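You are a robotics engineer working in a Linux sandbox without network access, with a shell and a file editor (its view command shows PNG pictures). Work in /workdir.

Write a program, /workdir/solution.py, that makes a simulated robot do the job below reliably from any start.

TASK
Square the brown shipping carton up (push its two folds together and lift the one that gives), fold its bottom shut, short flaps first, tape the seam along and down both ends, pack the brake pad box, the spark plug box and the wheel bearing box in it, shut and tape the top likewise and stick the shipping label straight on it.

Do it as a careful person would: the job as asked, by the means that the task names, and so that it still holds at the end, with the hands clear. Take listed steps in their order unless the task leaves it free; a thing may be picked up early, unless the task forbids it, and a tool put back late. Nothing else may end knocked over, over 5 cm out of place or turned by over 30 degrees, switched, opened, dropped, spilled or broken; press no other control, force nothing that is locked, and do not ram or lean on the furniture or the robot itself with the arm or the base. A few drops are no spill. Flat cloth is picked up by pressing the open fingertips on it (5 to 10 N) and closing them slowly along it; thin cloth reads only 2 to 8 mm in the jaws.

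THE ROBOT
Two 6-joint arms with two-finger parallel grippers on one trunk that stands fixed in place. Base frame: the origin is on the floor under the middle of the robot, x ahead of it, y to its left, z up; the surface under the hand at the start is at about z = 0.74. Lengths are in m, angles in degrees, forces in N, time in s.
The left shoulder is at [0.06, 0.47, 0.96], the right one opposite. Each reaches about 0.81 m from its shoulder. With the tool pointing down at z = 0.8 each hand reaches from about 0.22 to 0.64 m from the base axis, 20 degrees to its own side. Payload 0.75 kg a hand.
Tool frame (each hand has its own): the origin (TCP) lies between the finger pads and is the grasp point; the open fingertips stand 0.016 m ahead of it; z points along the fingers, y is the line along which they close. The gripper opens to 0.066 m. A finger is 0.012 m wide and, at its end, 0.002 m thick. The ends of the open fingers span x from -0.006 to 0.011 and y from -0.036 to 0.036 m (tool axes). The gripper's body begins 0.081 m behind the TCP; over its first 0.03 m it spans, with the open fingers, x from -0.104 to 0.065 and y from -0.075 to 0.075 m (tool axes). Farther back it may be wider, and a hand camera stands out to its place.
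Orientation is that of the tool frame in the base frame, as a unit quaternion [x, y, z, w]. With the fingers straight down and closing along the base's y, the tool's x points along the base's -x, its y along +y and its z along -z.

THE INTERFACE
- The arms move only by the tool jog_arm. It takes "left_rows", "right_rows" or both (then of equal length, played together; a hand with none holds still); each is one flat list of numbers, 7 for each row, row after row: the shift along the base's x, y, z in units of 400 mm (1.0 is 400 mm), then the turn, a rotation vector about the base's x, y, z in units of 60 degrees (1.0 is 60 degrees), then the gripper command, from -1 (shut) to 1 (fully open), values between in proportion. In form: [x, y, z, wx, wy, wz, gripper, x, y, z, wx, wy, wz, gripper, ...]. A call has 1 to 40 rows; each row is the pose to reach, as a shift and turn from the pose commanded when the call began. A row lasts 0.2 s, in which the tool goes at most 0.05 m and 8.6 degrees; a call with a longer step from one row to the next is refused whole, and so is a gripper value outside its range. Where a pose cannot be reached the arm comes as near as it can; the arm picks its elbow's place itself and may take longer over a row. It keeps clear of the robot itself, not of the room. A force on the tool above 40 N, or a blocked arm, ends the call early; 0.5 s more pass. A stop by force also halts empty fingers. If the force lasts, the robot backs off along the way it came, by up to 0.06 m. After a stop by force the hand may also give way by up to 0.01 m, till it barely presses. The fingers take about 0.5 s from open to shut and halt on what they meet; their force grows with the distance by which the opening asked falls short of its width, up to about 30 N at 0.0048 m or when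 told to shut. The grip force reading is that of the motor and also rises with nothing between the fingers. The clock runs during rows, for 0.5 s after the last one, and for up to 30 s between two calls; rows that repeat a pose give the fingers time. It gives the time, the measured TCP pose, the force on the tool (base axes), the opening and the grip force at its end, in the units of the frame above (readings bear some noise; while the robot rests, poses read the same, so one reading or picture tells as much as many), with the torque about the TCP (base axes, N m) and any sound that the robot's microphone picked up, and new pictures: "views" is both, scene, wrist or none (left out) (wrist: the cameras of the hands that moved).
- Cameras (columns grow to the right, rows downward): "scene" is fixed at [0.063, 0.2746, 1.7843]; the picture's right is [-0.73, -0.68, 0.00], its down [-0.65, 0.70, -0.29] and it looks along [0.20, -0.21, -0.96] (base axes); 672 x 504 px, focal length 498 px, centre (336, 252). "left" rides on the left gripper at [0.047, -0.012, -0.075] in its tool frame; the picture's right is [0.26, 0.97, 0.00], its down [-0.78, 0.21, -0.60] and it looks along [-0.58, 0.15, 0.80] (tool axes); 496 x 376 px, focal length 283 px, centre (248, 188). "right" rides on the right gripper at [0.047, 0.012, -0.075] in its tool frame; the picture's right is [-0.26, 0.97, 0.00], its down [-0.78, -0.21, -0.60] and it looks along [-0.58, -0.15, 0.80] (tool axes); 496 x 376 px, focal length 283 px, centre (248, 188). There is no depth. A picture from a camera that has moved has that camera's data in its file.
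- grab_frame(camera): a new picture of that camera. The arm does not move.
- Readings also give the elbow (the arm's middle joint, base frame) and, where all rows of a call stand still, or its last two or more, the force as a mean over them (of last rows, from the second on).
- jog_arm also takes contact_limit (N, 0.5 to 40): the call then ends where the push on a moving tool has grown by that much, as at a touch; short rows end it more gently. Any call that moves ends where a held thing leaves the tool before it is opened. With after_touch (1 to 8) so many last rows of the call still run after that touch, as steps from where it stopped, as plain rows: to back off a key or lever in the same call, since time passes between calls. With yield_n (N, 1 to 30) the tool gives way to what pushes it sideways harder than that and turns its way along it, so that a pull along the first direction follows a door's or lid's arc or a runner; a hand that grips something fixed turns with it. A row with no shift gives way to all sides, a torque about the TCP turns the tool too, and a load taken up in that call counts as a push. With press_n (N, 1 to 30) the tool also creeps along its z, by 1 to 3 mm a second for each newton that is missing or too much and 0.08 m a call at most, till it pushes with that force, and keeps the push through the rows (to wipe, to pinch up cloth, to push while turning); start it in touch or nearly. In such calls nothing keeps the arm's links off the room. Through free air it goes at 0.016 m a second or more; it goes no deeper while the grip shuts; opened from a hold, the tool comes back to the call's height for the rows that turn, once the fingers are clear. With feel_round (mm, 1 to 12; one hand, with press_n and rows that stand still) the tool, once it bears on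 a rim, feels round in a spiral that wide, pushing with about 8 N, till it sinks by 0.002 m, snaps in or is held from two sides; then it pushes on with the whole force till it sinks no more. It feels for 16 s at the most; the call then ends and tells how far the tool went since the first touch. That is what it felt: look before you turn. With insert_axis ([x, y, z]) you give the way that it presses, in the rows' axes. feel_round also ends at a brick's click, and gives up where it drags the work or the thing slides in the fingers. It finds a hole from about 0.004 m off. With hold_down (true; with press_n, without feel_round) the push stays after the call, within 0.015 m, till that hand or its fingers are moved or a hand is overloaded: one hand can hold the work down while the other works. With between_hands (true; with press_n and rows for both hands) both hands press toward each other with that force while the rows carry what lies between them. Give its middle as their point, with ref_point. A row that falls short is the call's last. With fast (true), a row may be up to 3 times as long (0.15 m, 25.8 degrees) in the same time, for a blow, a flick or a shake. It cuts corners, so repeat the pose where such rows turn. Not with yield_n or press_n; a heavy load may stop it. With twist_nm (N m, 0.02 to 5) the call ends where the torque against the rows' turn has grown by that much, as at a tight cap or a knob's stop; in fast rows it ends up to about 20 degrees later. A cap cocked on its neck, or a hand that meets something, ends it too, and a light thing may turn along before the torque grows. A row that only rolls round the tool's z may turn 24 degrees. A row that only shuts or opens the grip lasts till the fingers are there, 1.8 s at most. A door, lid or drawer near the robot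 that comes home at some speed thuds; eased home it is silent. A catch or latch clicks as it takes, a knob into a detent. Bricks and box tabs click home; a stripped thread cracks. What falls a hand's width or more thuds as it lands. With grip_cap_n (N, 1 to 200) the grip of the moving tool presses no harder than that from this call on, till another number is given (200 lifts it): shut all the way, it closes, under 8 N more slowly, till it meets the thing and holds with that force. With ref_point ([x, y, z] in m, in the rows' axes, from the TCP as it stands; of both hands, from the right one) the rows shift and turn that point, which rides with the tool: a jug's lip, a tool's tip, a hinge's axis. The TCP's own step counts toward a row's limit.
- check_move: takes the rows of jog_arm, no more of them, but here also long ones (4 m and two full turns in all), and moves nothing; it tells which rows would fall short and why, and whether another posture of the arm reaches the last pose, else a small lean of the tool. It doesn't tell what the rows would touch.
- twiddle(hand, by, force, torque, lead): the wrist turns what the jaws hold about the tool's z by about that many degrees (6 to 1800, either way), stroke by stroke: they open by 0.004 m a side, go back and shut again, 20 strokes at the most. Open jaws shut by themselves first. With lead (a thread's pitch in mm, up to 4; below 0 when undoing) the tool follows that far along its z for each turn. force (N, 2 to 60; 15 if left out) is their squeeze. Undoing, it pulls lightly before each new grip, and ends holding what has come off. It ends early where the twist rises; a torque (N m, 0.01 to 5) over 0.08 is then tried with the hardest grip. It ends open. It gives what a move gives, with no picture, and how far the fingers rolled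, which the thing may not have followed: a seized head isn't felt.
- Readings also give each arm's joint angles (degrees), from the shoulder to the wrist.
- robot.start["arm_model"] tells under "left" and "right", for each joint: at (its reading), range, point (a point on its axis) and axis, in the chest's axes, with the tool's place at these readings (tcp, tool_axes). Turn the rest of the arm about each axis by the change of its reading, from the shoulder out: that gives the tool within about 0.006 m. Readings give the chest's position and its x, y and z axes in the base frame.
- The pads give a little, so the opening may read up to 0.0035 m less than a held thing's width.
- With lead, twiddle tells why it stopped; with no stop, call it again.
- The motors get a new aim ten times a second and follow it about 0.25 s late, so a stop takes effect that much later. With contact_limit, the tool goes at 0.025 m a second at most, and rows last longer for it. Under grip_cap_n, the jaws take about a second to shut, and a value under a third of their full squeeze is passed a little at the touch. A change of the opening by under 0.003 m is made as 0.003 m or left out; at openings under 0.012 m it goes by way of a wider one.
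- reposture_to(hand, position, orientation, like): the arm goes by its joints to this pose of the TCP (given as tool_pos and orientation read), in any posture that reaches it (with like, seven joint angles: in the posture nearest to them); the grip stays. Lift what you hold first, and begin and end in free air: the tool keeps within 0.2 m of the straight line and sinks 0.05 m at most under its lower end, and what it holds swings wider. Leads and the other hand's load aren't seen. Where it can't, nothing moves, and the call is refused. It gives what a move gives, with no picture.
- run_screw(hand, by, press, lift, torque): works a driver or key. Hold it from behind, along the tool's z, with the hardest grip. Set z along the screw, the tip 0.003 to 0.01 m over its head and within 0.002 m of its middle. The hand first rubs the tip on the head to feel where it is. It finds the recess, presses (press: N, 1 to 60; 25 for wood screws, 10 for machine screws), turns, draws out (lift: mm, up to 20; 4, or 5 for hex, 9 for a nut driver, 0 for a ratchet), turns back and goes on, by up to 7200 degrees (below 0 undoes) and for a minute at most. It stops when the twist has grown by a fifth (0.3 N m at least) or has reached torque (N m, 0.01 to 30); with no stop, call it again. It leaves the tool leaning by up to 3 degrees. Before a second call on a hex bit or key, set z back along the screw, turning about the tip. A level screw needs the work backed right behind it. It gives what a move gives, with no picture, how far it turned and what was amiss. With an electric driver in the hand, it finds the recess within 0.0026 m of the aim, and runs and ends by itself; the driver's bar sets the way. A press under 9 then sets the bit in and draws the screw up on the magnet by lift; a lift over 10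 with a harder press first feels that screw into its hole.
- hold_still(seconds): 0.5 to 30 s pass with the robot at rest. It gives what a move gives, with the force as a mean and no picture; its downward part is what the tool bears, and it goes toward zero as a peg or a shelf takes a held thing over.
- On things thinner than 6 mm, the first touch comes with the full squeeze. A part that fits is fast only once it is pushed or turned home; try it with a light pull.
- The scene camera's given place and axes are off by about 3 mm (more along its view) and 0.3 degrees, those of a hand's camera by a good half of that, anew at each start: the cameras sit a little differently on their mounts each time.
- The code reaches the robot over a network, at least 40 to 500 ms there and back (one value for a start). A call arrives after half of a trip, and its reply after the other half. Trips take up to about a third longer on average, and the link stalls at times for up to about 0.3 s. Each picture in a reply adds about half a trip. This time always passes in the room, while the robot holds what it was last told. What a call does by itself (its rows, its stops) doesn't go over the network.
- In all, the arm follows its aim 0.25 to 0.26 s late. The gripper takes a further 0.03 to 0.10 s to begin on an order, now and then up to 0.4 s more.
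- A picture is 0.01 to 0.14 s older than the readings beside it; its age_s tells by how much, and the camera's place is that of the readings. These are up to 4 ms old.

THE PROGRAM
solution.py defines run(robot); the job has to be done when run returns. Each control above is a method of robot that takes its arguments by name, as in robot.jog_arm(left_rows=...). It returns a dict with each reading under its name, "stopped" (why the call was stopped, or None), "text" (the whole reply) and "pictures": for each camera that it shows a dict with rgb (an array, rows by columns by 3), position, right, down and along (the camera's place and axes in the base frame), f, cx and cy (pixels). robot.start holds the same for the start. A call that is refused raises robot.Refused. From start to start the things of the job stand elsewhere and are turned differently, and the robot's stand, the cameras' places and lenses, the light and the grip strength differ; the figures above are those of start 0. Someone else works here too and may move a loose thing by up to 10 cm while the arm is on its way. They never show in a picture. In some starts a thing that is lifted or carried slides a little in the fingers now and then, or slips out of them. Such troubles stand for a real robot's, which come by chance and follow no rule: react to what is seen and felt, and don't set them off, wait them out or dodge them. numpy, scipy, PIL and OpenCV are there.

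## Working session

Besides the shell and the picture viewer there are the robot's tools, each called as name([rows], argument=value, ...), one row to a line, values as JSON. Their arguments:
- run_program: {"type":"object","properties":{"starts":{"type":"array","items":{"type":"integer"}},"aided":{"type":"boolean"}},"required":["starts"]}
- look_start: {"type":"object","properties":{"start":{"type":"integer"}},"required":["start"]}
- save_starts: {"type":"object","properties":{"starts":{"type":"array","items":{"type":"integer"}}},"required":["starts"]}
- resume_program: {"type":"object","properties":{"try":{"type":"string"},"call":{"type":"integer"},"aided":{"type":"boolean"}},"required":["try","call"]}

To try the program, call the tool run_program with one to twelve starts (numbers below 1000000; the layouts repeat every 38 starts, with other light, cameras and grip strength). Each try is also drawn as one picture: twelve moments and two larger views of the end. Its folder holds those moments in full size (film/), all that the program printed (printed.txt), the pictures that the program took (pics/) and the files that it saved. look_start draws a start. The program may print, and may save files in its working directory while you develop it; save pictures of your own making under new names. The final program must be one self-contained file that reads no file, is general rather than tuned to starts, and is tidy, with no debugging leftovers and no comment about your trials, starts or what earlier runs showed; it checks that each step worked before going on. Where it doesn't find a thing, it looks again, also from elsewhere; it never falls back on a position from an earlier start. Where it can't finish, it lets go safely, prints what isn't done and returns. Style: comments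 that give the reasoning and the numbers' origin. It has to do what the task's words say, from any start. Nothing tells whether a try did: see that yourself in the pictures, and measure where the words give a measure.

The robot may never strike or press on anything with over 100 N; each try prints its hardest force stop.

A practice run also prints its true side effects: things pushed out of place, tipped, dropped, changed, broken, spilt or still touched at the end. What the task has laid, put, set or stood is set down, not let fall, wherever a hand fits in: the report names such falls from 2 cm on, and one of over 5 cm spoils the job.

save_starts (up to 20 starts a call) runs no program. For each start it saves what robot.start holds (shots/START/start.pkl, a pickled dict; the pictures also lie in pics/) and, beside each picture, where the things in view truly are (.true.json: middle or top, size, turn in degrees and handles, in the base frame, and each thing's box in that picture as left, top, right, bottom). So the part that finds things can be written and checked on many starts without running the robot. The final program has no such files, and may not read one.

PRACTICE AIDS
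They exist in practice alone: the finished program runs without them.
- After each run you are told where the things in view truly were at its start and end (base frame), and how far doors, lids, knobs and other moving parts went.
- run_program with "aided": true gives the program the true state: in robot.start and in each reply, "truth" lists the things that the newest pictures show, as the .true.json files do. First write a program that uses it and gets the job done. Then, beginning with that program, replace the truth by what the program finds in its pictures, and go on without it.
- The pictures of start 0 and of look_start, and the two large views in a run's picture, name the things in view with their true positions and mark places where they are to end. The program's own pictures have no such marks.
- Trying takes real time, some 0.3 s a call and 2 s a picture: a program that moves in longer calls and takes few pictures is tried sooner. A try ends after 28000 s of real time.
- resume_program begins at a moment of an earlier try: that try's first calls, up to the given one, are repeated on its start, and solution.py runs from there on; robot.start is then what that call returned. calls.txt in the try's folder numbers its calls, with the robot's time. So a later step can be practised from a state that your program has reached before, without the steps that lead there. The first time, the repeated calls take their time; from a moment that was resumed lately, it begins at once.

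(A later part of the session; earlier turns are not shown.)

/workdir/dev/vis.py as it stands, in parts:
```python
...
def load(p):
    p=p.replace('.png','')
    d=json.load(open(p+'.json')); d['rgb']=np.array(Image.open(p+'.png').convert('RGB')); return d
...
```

```bash
cd /workdir/dev; for f in e19.py tapelib.py e20.py e21.py e22.py e26.py e27.py; do echo "#### $f"; cat $f; done; grep -n "def tframe" -A12 dbg.py; grep -n "def gunaxes" -A12 dbg.py; cat last.sh mk.sh
```

```text
#### e19.py
def run(robot):
    rig=Rig(robot); L,R=rig.arms
    c,yaw,a=tframe(rig); print(c,yaw,a); v=heading(yaw+90); u=heading(yaw); H=0.9315
    ROLLER=np.array([0.1415,-0.0485,0]); GRIP=np.array([-0.042,-0.017,-0.002])
    G0=rot(Z,10); g=np.array([0.432,-0.331,0.769]); p=g+G0@GRIP; A=G0@tilt(0,33,180)
    AL=tilt(yaw,38,0)
    def rep():
        T=truth(rig); t=T.get('red tape gun')
        if t: 
            cen=R.axes.T@(t['centre']-R.pos); h=R.axes.T@(t['handles'][0]-R.pos); d=cen-h
            print(np.round(R.joints),'centre',cen,'handle',h,'beta',round(math.degrees(math.atan2(d[2],d[0]))),t['tilt'],t['foot_top_z'])
    def hold(s,z,F=0): return at(c+s*u+z*Z,AL,TIP+[0.004,0,0])+(OPEN,-F*Z)
    rig.move({L:(L.pos+0.06*Z,),R:(R.pos+0.03*Z-0.08*v,)})
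    rig.swing({R:(p+0.15*Z,A,OPEN),L:hold(-0.03,1.03)}); print(R.joints)
    rig.place({R:(p+0.035*Z,A),L:hold(-0.03,0.985)},speed=0.1); print(R.joints)
    rig.place({R:(p,A)},speed=0.05); rep()
    rig.move({R:(None,None,0)},wait=5,free=False); print(R.width,R.squeeze); rep()
    rig.move({R:(p+0.1*Z,A,None,3*Z)},speed=0.05,free=False); rep()
    rig.move({R:(p+0.32*Z,A)},speed=0.1,free=False); rep()
    rig.move({L:[hold(-0.03,0.965,1),hold(-0.03,H,12)]},speed=0.03,free=False); show(L); state(rig)
    def pose(s,z,psi,F=(0,0)):
        G=gunaxes(yaw+90,psi); return c+s*u+z*Z+G@(GRIP-ROLLER),G@tilt(0,40,180),None,3*Z+F[0]*u+F[1]*Z
    rig.swing({R:pose(0.21,0.93,3)[:2]}); rep(); rig.place({R:pose(0.16,0.885,3)}); rep(); show(R); raw(rig); rig.look('left')
    quiet_end()
#### tapelib.py
ROLLER=np.array([0.1415,-0.0485,0]); GRIP=np.array([-0.042,-0.017,-0.002]); SEAT=tilt(0,41,180)
def tapetools(rig,c,yaw,H):
    L,R=rig.arms; robot=rig.robot; v=heading(yaw+90); u=heading(yaw)
    R.contact=SEAT.T@(ROLLER-GRIP); R.load=3.3; R.load_at=SEAT.T@(np.array([0.03,0,0])-GRIP)
    AL=tilt(yaw,38,0); AS=tilt(yaw-50,45,0)
    def hold(s,z,F=0): return at(c+s*u+z*Z,AL,TIP+[0.004,0,0])+(OPEN,-F*Z)
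    def side(s,z,F=0): return at(c+s*u+0.058*v+z*Z,AS,TIP+[0.004,0,0])+(0.0,-F*Z)
    def pose(s,z,psi,F=(0,0),dv=0):
        G=gunaxes(yaw+90,psi); return c+s*u+dv*v+z*Z+G@(GRIP-ROLLER),G@SEAT,None,F[0]*u+F[1]*Z
    def rep():
        p=R.point(R.contact)-c; d=R.point(R.contact)-R.aim[0]-R.aim[1]@R.contact
        r=robot.grab_frame(camera='scene'); T={t['name']:t for t in r['truth']}; g=T.get('red tape gun')
        G=R.axes@SEAT.T
        print('t',rig.reading['time_s'],'rol',np.round(1000*np.array([p@u,p@v,p[2]])),'lag',np.round(1000*np.array([d@u,d@v,d[2]])),'F',np.round([R.force@u,R.force@v,R.force[2]]),'psi',round(math.degrees(math.atan2(G[:,0]@u,-G[2,0]))),
           g and np.array([1000*(g['centre']-c)@u,1000*(g['centre']-c)@v,1000*g['foot_top_z'][0],g['tilt']]).round(),
           [(t.get('centre')[:2],t.get('now')) for k,t in T.items() if k.endswith('left wall')], [round(t['now']) for k,t in sorted(T.items()) if 'bottom' in k])
    def go(*seq,speed=0.03,**kw):
        rig.move({R:[pose(*s) for s in seq]},speed=speed,turn=15,free=False,**kw); rep()
    return hold,side,pose,rep,go
#### e20.py
def run(robot):
    rig=Rig(robot); L,R=rig.arms
    c=np.array([0.3955,-0.0385,0]); yaw=-37; v=heading(yaw+90); u=heading(yaw); H=0.9315
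    hold,side,pose,rep,go=tapetools(rig,c,yaw,H); R.learn(); L.push=-12*Z; L.learn()
    rig.move({L:hold(-0.03,H,18)},free=False)
    go((0.140,0.882,0),(0.135,0.882,0,(-2,0)),wait=2)
    for F in (3,4,5,6): go((0.135,0.882,0,(-F,0)),wait=2)
    for z in (0.895,0.91,0.925,0.935,0.945): go((0.135,z,0,(-6,0)))
    go((0.12,0.947,3,(-3,0)))
    go((0.11,0.94,5,(-3,-8)))
    go((0.08,0.938,10,(-3,-10)))
    go((0.04,0.938,15,(-3,-10)))
    quiet_end()
#### e21.py
def run(robot):
    rig=Rig(robot); L,R=rig.arms
    c=np.array([0.3955,-0.0385,0]); yaw=-37; v=heading(yaw+90); u=heading(yaw); H=0.9315
    hold,side,pose,rep,go=tapetools(rig,c,yaw,H); R.push=-u-9*Z; R.learn(); L.push=-17*Z; L.learn()
    rig.move({L:[hold(-0.03,H,0),hold(-0.05,0.98)]},speed=0.05); rep()
    rig.move({L:[side(-0.03,0.98),side(-0.03,H+0.002)]},speed=0.06); rig.move({L:side(-0.03,H,16)},free=False); rep()
    go((-0.04,0.937,30,(-1,-10)))
    go((-0.08,0.937,38,(-1,-10)))
    go((-0.115,0.937,45,(-1,-9)))
    go((-0.125,0.937,48,(0,-5)))
    go((-0.135,0.93,50,(1,-2)))
    go((-0.136,0.92,50,(5,-1)))
    go((-0.136,0.90,50,(6,-1)))
    go((-0.136,0.87,50,(6,-1)))
    for psi in (40,30,20):
        go((-0.136,0.87,psi,(5,-1)))
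    go((-0.136,0.87,20,(0,0)),(-0.17,0.875,30,(0,0)))
    go((-0.17,0.95,30,(0,0)),speed=0.06)
    rig.move({L:[side(-0.03,H,0),side(-0.03,1.0)]},speed=0.06); rig.move({L:(L.pos+0.2*Y,),R:(R.pos-0.15*v,)}); rep()
    quiet_end()
#### e22.py
def run(robot):
    rig=Rig(robot); L,R=rig.arms
    c=np.array([0.3955,-0.0385,0]); yaw=-37; v=heading(yaw+90); u=heading(yaw); H=0.9315
    hold,side,pose,rep,go=tapetools(rig,c,yaw,H); R.learn()
    G0=rot(Z,10); g=np.array([0.432,-0.331,0.769]); p=g+G0@GRIP; A=G0@tilt(0,41,180)
    rig.move({R:(R.pos+[0.08,-0.14,0.06],)})
    rig.swing({R:(p+0.3*Z,A)}); raw(rig); print(R.joints)
    rig.move({R:(p+0.02*Z,A)},speed=0.1); raw(rig); print(R.joints)
    R.load=0; rig.move({R:(p-0.003*Z,A)},speed=0.02,free=False); raw(rig)
    rig.move({R:(None,None,OPEN)},wait=3,free=False); rig.move({R:(p+0.15*Z,A)},speed=0.1); raw(rig); R.contact=np.zeros(3)
    def clamp(c,z,phi,gap,F,pitch=0):
        out={}
        for a,s in ((L,1),(R,-1)):
            A=rot(v,phi)@tilt(azimuth(-s*v),90,0); A=A@rot(Y,pitch)
            out[a]=at(c+z*Z+s*(0.089+gap)*v,A)+(OPEN,-s*F*v)
        return out
    for phi0,phi1 in ((-170,10),(170,-10),(-135,45),(135,-45)):
        for a in (L,R):
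            q=None; print(phi0,a.name,end=' ')
            for phi in np.linspace(phi0,phi1,5):
                w=clamp(c,0.9,phi,0,0)[a]; q=a.inverse(*w[:2],q); print(np.round(q[3:]),end=' ')
            print(np.round(q[:3]))
    print(np.round(clamp(c,0.9,0,0,0,25)[R][1][:,2],2))
    quiet_end()
#### e26.py
def run(robot):
    rig=Rig(robot); L,R=rig.arms
    c,yaw,a=tframe(rig); c1=np.array([0.38,-0.025,0]); y1=-30
    def clamp(g,yaw,phi,gap,F):
        out={}; v=heading(yaw+90)
        for a,s in ((L,1),(R,-1)):
            pitch=np.interp(phi,[-18,20,72,162],[10,0,-8,-13] if s>0 else [10,5,0,-6])
            A=rot(v,phi)@tilt(azimuth(-s*v),90,0)@rot(Y,pitch)
            out[a]=at(g+s*(0.089+gap)*v,A)+(OPEN,-s*F*v)
        return out
    def rep():
        T=truth(rig); u=heading(y1); v=heading(y1+90)
        print('  ',rig.reading['time_s'],[(k,np.round([1000*(T[k]['centre']-c1)@u,1000*(T[k]['centre']-c1)@v,1000*T[k]['centre'][2]]),T[k].get('yaw'),T[k].get('tilt')) for k in ('back wall','left wall','right wall','back bot','front bot') if k in T])
    def go(*seq,speed=0.06,**kw):
        w=[clamp(*s) for s in seq]; rig.move({a:[x[a] for x in w] for a in (L,R)},speed=speed,turn=25,free=False,**kw); show(L,R); print(np.round(L.joints),np.round(R.joints)); rep()
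    def quarter(g0,y0,g1,y1,phi,F=9):
        rig.place(clamp(g0,y0,phi,0.02,0))
        go((g0,y0,phi,0,0),(g0,y0,phi,0,F),speed=0.03)
        h0,h1=g0[2]-TABLE,g1[2]-TABLE; seq=[]
        for f in np.linspace(0,1,7):
            g=g0+f*(g1-g0); g[2]=TABLE+h0*math.cos(f*math.pi/2)+h1*math.sin(f*math.pi/2)+0.022
            seq.append((g,y0+f*(y1-y0),phi-90*f,0,F))
        go(*seq[:4]); go(*seq[4:])
        go((g1-0.003*Z,y1,phi-90,0,F),speed=0.025)
        go((g1-0.003*Z,y1,phi-90,0,0),(g1,y1,phi-90,0.02,0),speed=0.03)
    u=heading(yaw); u1=heading(y1); g0=c+0.015*u+(TABLE+0.145)*Z
    w=clamp(g0+0.07*Z,yaw,162,0.03,0)
    rig.swing({L:w[L]}); rig.reposture(R,*w[R][:2],[10,-50,155]); print(L.joints,R.joints)
    quarter(g0,yaw,c1-0.045*u1+(TABLE+0.139)*Z,y1,162)
    quarter(c1+0.014*u1+(TABLE+0.139)*Z,y1,c1-0.015*u1+(TABLE+0.105)*Z,y1,72)
    v=heading(y1+90)
    rig.move({L:(L.pos+0.02*v+0.16*Z-0.05*u,),R:(R.pos-0.02*v+0.16*Z,)}); state(rig); rep()
#### e27.py
def run(robot):
    rig=Rig(robot); L,R=rig.arms
    c,yaw,a=tframe(rig); c1=np.array([0.34,0.0,0]); y1=-25
    def clamp(g,yaw,phi,gap,F):
        out={}; v=heading(yaw+90)
        for a,s in ((L,1),(R,-1)):
            pitch=np.interp(phi,[-18,20,72,162],[10,0,-8,-13] if s>0 else [10,5,0,-6])
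            A=rot(v,phi)@tilt(azimuth(-s*v),90,0)@rot(Y,pitch)
            out[a]=at(g+s*(0.089+gap)*v,A)+(OPEN,-s*F*v)
        return out
    def rep():
        T=truth(rig); u=heading(y1); v=heading(y1+90)
        print('  ',rig.reading['time_s'],[(k,np.round([1000*(T[k]['centre']-c1)@u,1000*(T[k]['centre']-c1)@v,1000*T[k]['centre'][2]]),T[k].get('yaw'),T[k].get('tilt')) for k in ('back wall','left wall','right wall','back bot','front bot') if k in T])
    def go(*seq,speed=0.06,**kw):
        w=[clamp(*s) for s in seq]; rig.move({a:[x[a] for x in w] for a in (L,R)},speed=speed,turn=25,free=False,**kw)
    def quarter(g0,y0,g1,y1,phi,F=9):
        rig.place(clamp(g0,y0,phi,0.02,0))
        go((g0,y0,phi,0,0),(g0,y0,phi,0,F),speed=0.03)
        h0,h1=g0[2]-TABLE,g1[2]-TABLE; seq=[]
        for f in np.linspace(0,1,7):
            g=g0+f*(g1-g0); g[2]=TABLE+h0*math.cos(f*math.pi/2)+h1*math.sin(f*math.pi/2)+0.022
            seq.append((g,y0+f*(y1-y0),phi-90*f,0,F))
        go(*seq[:4]); go(*seq[4:])
        go((g1-0.008*Z,y1,phi-90,0,F),speed=0.025)
        go((g1-0.008*Z,y1,phi-90,0,0),(g1,y1,phi-90,0.02,0),speed=0.03)
    u=heading(yaw); u1=heading(y1); g0=c+0.015*u+(TABLE+0.145)*Z
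    w=clamp(g0+0.07*Z,yaw,162,0.03,0)
    rig.swing({L:w[L]}); rig.reposture(R,*w[R][:2],[10,-50,155]); print(L.joints,R.joints)
    quarter(g0,yaw,c1-0.045*u1+(TABLE+0.139)*Z,y1,162)
    quarter(c1+0.014*u1+(TABLE+0.139)*Z,y1,c1-0.015*u1+(TABLE+0.105)*Z,y1,72)
    v=heading(y1+90)
    rig.move({L:(L.pos+0.02*v+0.16*Z,),R:(R.pos-0.02*v+0.16*Z,)})
    rig.swing({L:(np.array([0.33,0.33,1.0]),DOWN),R:(np.array([0.3,-0.33,1.0]),DOWN)}); print(L.joints,R.joints)
    for arm,name,ctr,byaw,size,s,side in ((L,'spark',(0.37,0.435),118,(0.088,0.044,0.024),-0.048,1),(L,'brake',(0.298,0.289),-132,(0.082,0.052,0.03),0,-1),(R,'wheel',(0.273,-0.29),-84,(0.054,0.054,0.024),0.048,1)):
        c,yaw,a=tframe(rig); yaw=wrap(yaw+25,180)-25; u,v=heading(yaw),heading(yaw+90); print(c,yaw)
        p=np.array([*ctr,TABLE+0.024]); out=azimuth(p-arm.shoulder); A=tilt(out+wrap(byaw-out,90 if name=='wheel' else 180),0)
        rig.swing({arm:(p+0.1*Z,A,OPEN)}); rig.look(arm.name); rig.place({arm:(p+0.04*Z,A)}); rig.look(arm.name); rig.place({arm:(p,A)},speed=0.05); f0=arm.force
        rig.move({arm:(None,None,0)},wait=7,free=False,grip_cap_n=12); print(name,arm.width,arm.squeeze)
        rig.move({arm:(p+0.215*Z,A)},free=False); show(arm); arm.learn(); print(f0)
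        B=rot(u,side*20)@tilt(yaw if arm is L else yaw+180,0); low=0.748+0.024*0.94+size[1]/2*0.34
        P=lambda t,z:(c+s*u+side*t*v+z*Z,B)
        rig.swing({arm:P(0.022,0.985)}); show(arm); print(np.round(arm.joints)); rig.look(arm.name); state(rig,names=[name])
        for t,z in ((0.022,0.9),(0.036,0.86),(0.038,0.82),(0.038,low-0.005)):
            rig.move({arm:P(t,z)},speed=0.05,free=False); show(arm); print()
        state(rig,arm.name,names=[name])
        rig.move({arm:(None,None,OPEN)},wait=3,free=False,grip_cap_n=200)
        rig.move({arm:[P(0.03,low+0.025),P(0.033,0.86),P(0.022,0.9),P(0.022,0.985)]},speed=0.08)
        rig.swing({arm:(np.array([0.3,0.33*arm.side,1.0]),DOWN)})
        state(rig,names=['spark','brake','wheel'])
30:def tframe(rig, T=None):
31-    """true middle, seam azimuth (left end -> right end) and corner angle of the standing carton"""
32-    T = T or state(rig)
33-    yaw = next(T[k]['yaw'] for k in ('C', 'inside') if k in T); a = T['ang']
34-    for p, q in (('left wall', 'right wall'), ('C', 'back wall'), ('front bot', 'back bot')):
35-        if p in T and q in T: return (np.array(T[p]['centre']) + T[q]['centre']) / 2 * [1, 1, 0], yaw, a
36-    return np.array(T['C']['centre']) * [1, 1, 0] + 0.087 * heading(yaw + 90), yaw, a
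23:def gunaxes(toward, psi, lean=0):
24-    z = -heading(toward); x = -Z; G = np.c_[x, np.cross(z, x), z]
25-    return rot(heading(toward + 90), lean) @ G @ rot(Z, psi)
26-def raw(rig, cam='scene', keys=('gun', 'tape')):
27-    r = rig.robot.grab_frame(camera=cam)
28-    for t in r.get('truth', []):
29-        if any(k in t['name'] for k in keys): print('   ', {k: v for k, v in t.items() if k not in ('box',)})
30-def tframe(rig, T=None):
31-    """true middle, seam azimuth (left end -> right end) and corner angle of the standing carton"""
32-    T = T or state(rig)
33-    yaw = next(T[k]['yaw'] for k in ('C', 'inside') if k in T); a = T['ang']
34-    for p, q in (('left wall', 'right wall'), ('C', 'back wall'), ('front bot', 'back bot')):
35-        if p in T and q in T: return (np.array(T[p]['centre']) + T[q]['centre']) / 2 * [1, 1, 0], yaw, a
#!/bin/bash
# last.sh [n]: printed text of the newest run(s)
for d in $(ls -d /workdir/runs/* | tail -${1:-1}); do echo "== $d"; grep -v '^ *$' $d/printed.txt | sed 's/  */ /g' | cut -c1-${2:-260}; done
#!/bin/bash
cd /workdir/dev; cat core.py dbg.py $(for f in "$@"; do echo $f.py; done) tail.py > ../solution.py; python -m py_compile ../solution.py
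```

View /workdir/start0/pics/000_scene.png

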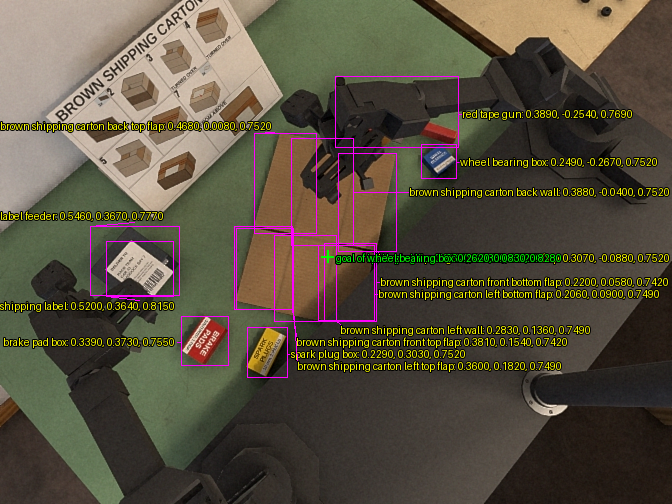

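```bash
cd /workdir; ls runs | tail -8; ls runs/055_start14 runs/055_start14/film runs/055_start14/pics | head -60; cat dev/mont.py; cat dev/vis.py; cat dev/layouts.py; python - <<'E'
import json,glob
f=sorted(glob.glob('/workdir/shots/14/**/*scene*.true.json',recursive=True))[0]
for t in json.load(open(f)) if isinstance(json.load(open(f)),list) else json.load(open(f)).values(): print(t)
E
```

```text
049_start14
050_start14
051_start14
052_start14
053_start14
054_start14
055_start14
056_start14
runs/055_start14:
calls.txt
film
film.png
log.pkl
pics
printed.txt
solution.py

runs/055_start14/film:
00_391s.png
01_391s.png
02_410s.png
03_414s.png
04_417s.png
05_421s.png
06_427s.png
07_435s.png
08_437s.png
09_439s.png
10_441s.png
11_442s.png

runs/055_start14/pics:
287_scene.json
287_scene.png
288_scene.json
288_scene.png
296_scene.json
296_scene.png
298_scene.json
298_scene.png
300_scene.json
300_scene.png
302_scene.json
302_scene.png
304_scene.json
304_scene.png
310_scene.json
310_scene.png
312_scene.json
312_scene.png
314_scene.json
314_scene.png
316_scene.json
316_scene.png
318_scene.json
318_scene.png
320_scene.json
320_scene.png
321_scene.json
321_scene.png
#!/usr/bin/env python3
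"""mont.py [-c cols] [-s scale] files... -> /tmp/m.png"""
import sys,os
from PIL import Image,ImageDraw
a=sys.argv[1:]; cols=3; sc=1.0; out='/tmp/m.png'; crop=None
while a and a[0].startswith('-'):
    if a[0]=='-c': cols=int(a[1])
    if a[0]=='-s': sc=float(a[1])
    if a[0]=='-o': out=a[1]
    if a[0]=='-r': crop=tuple(map(int,a[1].split(',')))
    a=a[2:]
if os.path.exists(out): os.remove(out)
ims=[Image.open(f).convert('RGB') for f in a]
if crop: ims=[i.crop(crop) for i in ims]
ims=[i.resize((int(i.width*sc),int(i.height*sc)),Image.LANCZOS) for i in ims]
w=max(i.width for i in ims); h=max(i.height for i in ims); cols=min(cols,len(ims))
W=Image.new('RGB',(w*cols,h*((len(ims)+cols-1)//cols)))
for k,(i,f) in enumerate(zip(ims,a)):
    ImageDraw.Draw(i).text((2,2),'/'.join(f.split('/')[-3:])[-36:],fill=(255,255,0)); W.paste(i,((k%cols)*w,(k//cols)*h))
W.save(out); print(W.size)
import numpy as np, json, cv2
from PIL import Image
def load(p):
    p=p.replace('.png','')
    d=json.load(open(p+'.json')); d['rgb']=np.array(Image.open(p+'.png').convert('RGB')); return d
def proj(c,P):
    Q=np.asarray(P,float)-c['position']; z=Q@np.array(c['along'])
    return np.stack([c['cx']+c['f']*(Q@np.array(c['right']))/z,c['cy']+c['f']*(Q@np.array(c['down']))/z],-1)
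def ray(c,u,v): return np.array(c['along'])+(u-c['cx'])/c['f']*np.array(c['right'])+(v-c['cy'])/c['f']*np.array(c['down'])
def onz(c,u,v,z):
    r=ray(c,u,v); return np.array(c['position'])+r*(z-c['position'][2])/r[2]
def rect(c,o,ax,ay,w,h,res):
    i,j=np.meshgrid((np.arange(int(w/res))+.5)*res,(np.arange(int(h/res))+.5)*res)
    P=np.array(o)+i[...,None]*np.array(ax)+j[...,None]*np.array(ay)
    uv=proj(c,P).astype(np.float32)-0.5
    return cv2.remap(c['rgb'],uv[...,0],uv[...,1],cv2.INTER_CUBIC)
def grid(im,res,step,x0,y0,sx=1,sy=1):
    im=im.copy(); h,w=im.shape[:2]
    for k in range(int(w*res/step)+1):
        x=int(k*step/res); o=im.copy(); cv2.line(o,(x,0),(x,h),(255,255,255),1); im=cv2.addWeighted(o,.25,im,.75,0); cv2.putText(im,'%d'%round((x0+sx*k*step)*1000),(x+1,10),0,0.35,(255,255,0))
    for k in range(int(h*res/step)+1):
        y=int(k*step/res); o=im.copy(); cv2.line(o,(0,y),(w,y),(255,255,255),1); im=cv2.addWeighted(o,.25,im,.75,0); cv2.putText(im,'%d'%round((y0+sy*k*step)*1000),(1,y+10),0,0.35,(255,255,0))
    return im
import json,glob,numpy as np,cv2
def things(s):
    T={}
    for f in glob.glob(f'/workdir/shots/{s}/pics/*.true.json'):
        for t in json.load(open(f))['things']: T[t['name']]=t
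    return T
def rectpts(c,size,yaw,off=(0,0)):
    a=np.radians(yaw); u=np.array([np.cos(a),np.sin(a)]); v=np.array([-u[1],u[0]])
    return np.array([np.array(c[:2])+u*(off[0]+i*size[0]/2)+v*(off[1]+j*size[1]/2) for i,j in((1,1),(1,-1),(-1,-1),(-1,1))])
if __name__=='__main__':
    S=230; W,H=int(1.2*S),int(0.68*S); im=np.full((H*7,W*6,3),255,np.uint8)
    for s in range(38):
        T=things(s); ox,oy=(s%6)*W,(s//6)*H
        def px(P): return np.int32(np.c_[ox+(0.6-P[:,1])*S,oy+(0.76-P[:,0])*S])
        cv2.rectangle(im,(ox,oy),(ox+W,oy+H),(0,0,0)); cv2.putText(im,str(s),(ox+3,oy+14),0,0.5,(0,0,0))
        cv2.polylines(im,[px(np.array([[0.16,-.6],[0.16,.6]]))],0,(128,128,128)); cv2.polylines(im,[px(np.array([[0.16,0],[0.7,0]]))],0,(200,200,200))
        cv2.polylines(im,[px(rectpts([0.345,0],(0.248,0.178),-25))],1,(0,160,0),1)
        for n,t in T.items():
            if n=='brown shipping carton': cv2.polylines(im,[px(rectpts(t['centre'],(0.41,0.274),t['yaw'],(0.085,0)))],1,(30,100,160),2)
            elif 'carton' not in n and 'centre' in t:
                col={'brak':(0,0,255),'spar':(0,190,220),'whee':(255,0,0),'ship':(150,150,150),'labe':(80,0,0),'red ':(200,0,200)}.get(n[:4],(0,0,0))
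                cv2.polylines(im,[px(rectpts(t['centre'],t['size'],t['yaw']))],1,col,2)
    cv2.imwrite('/tmp/m.png',im)
0.0
[{'name': 'brown shipping carton', 'centre': [0.408, 0.105, 0.742], 'size': [0.24, 0.101, 0.004], 'yaw': -90.0, 'tilt': 0, 'foot_top_z': [0.74, 0.743]}, {'name': 'brake pad box', 'centre': [0.298, 0.289, 0.755], 'size': [0.082, 0.052, 0.03], 'yaw': -132.0, 'tilt': 0, 'foot_top_z': [0.74, 0.77], 'box': [218, 316, 261, 343]}, {'name': 'brown shipping carton inside', 'top': [0.363, 0.105, 0.828], 'size': [0.228, 0.158], 'yaw': -90.0}, {'name': 'spark plug box', 'centre': [0.37, 0.435, 0.752], 'size': [0.088, 0.044, 0.024], 'yaw': 118.0, 'tilt': 0, 'foot_top_z': [0.74, 0.764], 'box': [143, 326, 184, 374]}, {'name': 'wheel bearing box', 'centre': [0.273, -0.29, 0.752], 'size': [0.054, 0.054, 0.024], 'yaw': -84.0, 'tilt': 0, 'foot_top_z': [0.74, 0.764], 'box': [421, 163, 454, 195]}, {'name': 'shipping label', 'centre': [0.493, 0.355, 0.815], 'size': [0.076, 0.114, 0.0], 'yaw': -90.0, 'tilt': 0, 'foot_top_z': [0.814, 0.816], 'box': [122, 245, 183, 306]}, {'name': 'brown shipping carton back bottom flap', 'centre': [0.314, -0.065, 0.752], 'handles': [[0.279, -0.104, 0.752]], 'moves': 'turns', 'axis': [0.0, -1.0, 0.0], 'pivot': [0.357, -0.065, 0.752], 'now': 0.0, 'shut_open': [90.0, 0.0], 'box': [307, 182, 406, 269]}, {'name': 'label feeder', 'centre': [0.519, 0.355, 0.777], 'size': [0.12, 0.118, 0.075], 'yaw': -90.0, 'tilt': 0, 'foot_top_z': [0.74, 0.815], 'box': [112, 231, 192, 310]}, {'name': 'brown shipping carton back wall', 'centre': [0.408, -0.065, 0.752], 'moves': 'turns', 'axis': [-1.0, 0.0, 0.0], 'pivot': [0.408, -0.185, 0.75], 'now': 178.0, 'shut_open': [90.0, 0.0], 'box': [277, 162, 382, 243]}, {'name': 'brown shipping carton front bottom flap',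 'centre': [0.314, 0.105, 0.742], 'handles': [[0.279, 0.144, 0.742]], 'moves': 'turns', 'axis': [0.0, 1.0, 0.0], 'pivot': [0.357, 0.105, 0.742], 'now': 0.0, 'shut_open': [90.0, 0.0], 'box': [253, 243, 353, 319]}, {'name': 'brown shipping carton left bottom flap', 'centre': [0.318, 0.14, 0.749], 'handles': [[0.283, 0.113, 0.75]], 'moves': 'turns', 'axis': [0.0, -1.0, 0.03], 'pivot': [0.361, 0.14, 0.749], 'now': 0.0, 'shut_open': [90.0, 0.0], 'box': [248, 242, 328, 317]}, {'name': 'brown shipping carton left wall', 'centre': [0.408, 0.14, 0.749], 'moves': 'turns', 'axis': [-1.0, 0.0, 0.0], 'pivot': [0.408, 0.055, 0.75], 'now': 2.0, 'shut_open': [90.0, 0.0], 'box': [220, 214, 304, 290]}, {'name': 'brown shipping carton back top flap', 'centre': [0.502, -0.065, 0.752], 'handles': [[0.537, -0.065, 0.752]], 'moves': 'turns', 'axis': [0.0, 1.0, 0.0], 'pivot': [0.459, -0.065, 0.752], 'now': 0.0, 'shut_open': [90.0, 0.0], 'box': [256, 132, 349, 212]}, {'name': 'brown shipping carton front top flap', 'centre': [0.502, 0.105, 0.742], 'handles': [[0.537, 0.105, 0.742]], 'moves': 'turns', 'axis': [0.0, -1.0, 0.0], 'pivot': [0.459, 0.105, 0.742], 'now': 0.0, 'shut_open': [90.0, 0.0], 'box': [199, 189, 278, 255]}, {'name': 'brown shipping carton left top flap', 'centre': [0.498, 0.14, 0.749], 'handles': [[0.533, 0.14, 0.749]], 'moves': 'turns', 'axis': [0.0, 1.0, -0.03], 'pivot': [0.455, 0.14, 0.749], 'now': 0.0, 'shut_open': [90.0, 0.0], 'box': [200, 190, 278, 259]}, {'name': 'red tape gun', 'centre': [0.432, -0.331, 0.769], 'size': [0.307, 0.125, 0.058], 'yaw': 10.0, 'tilt': 0, 'foot_top_z': [0.74, 0.798], 'handles': [[0.343, -0.364, 0.769]], 'box': [366, 70, 463, 157]}]
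```

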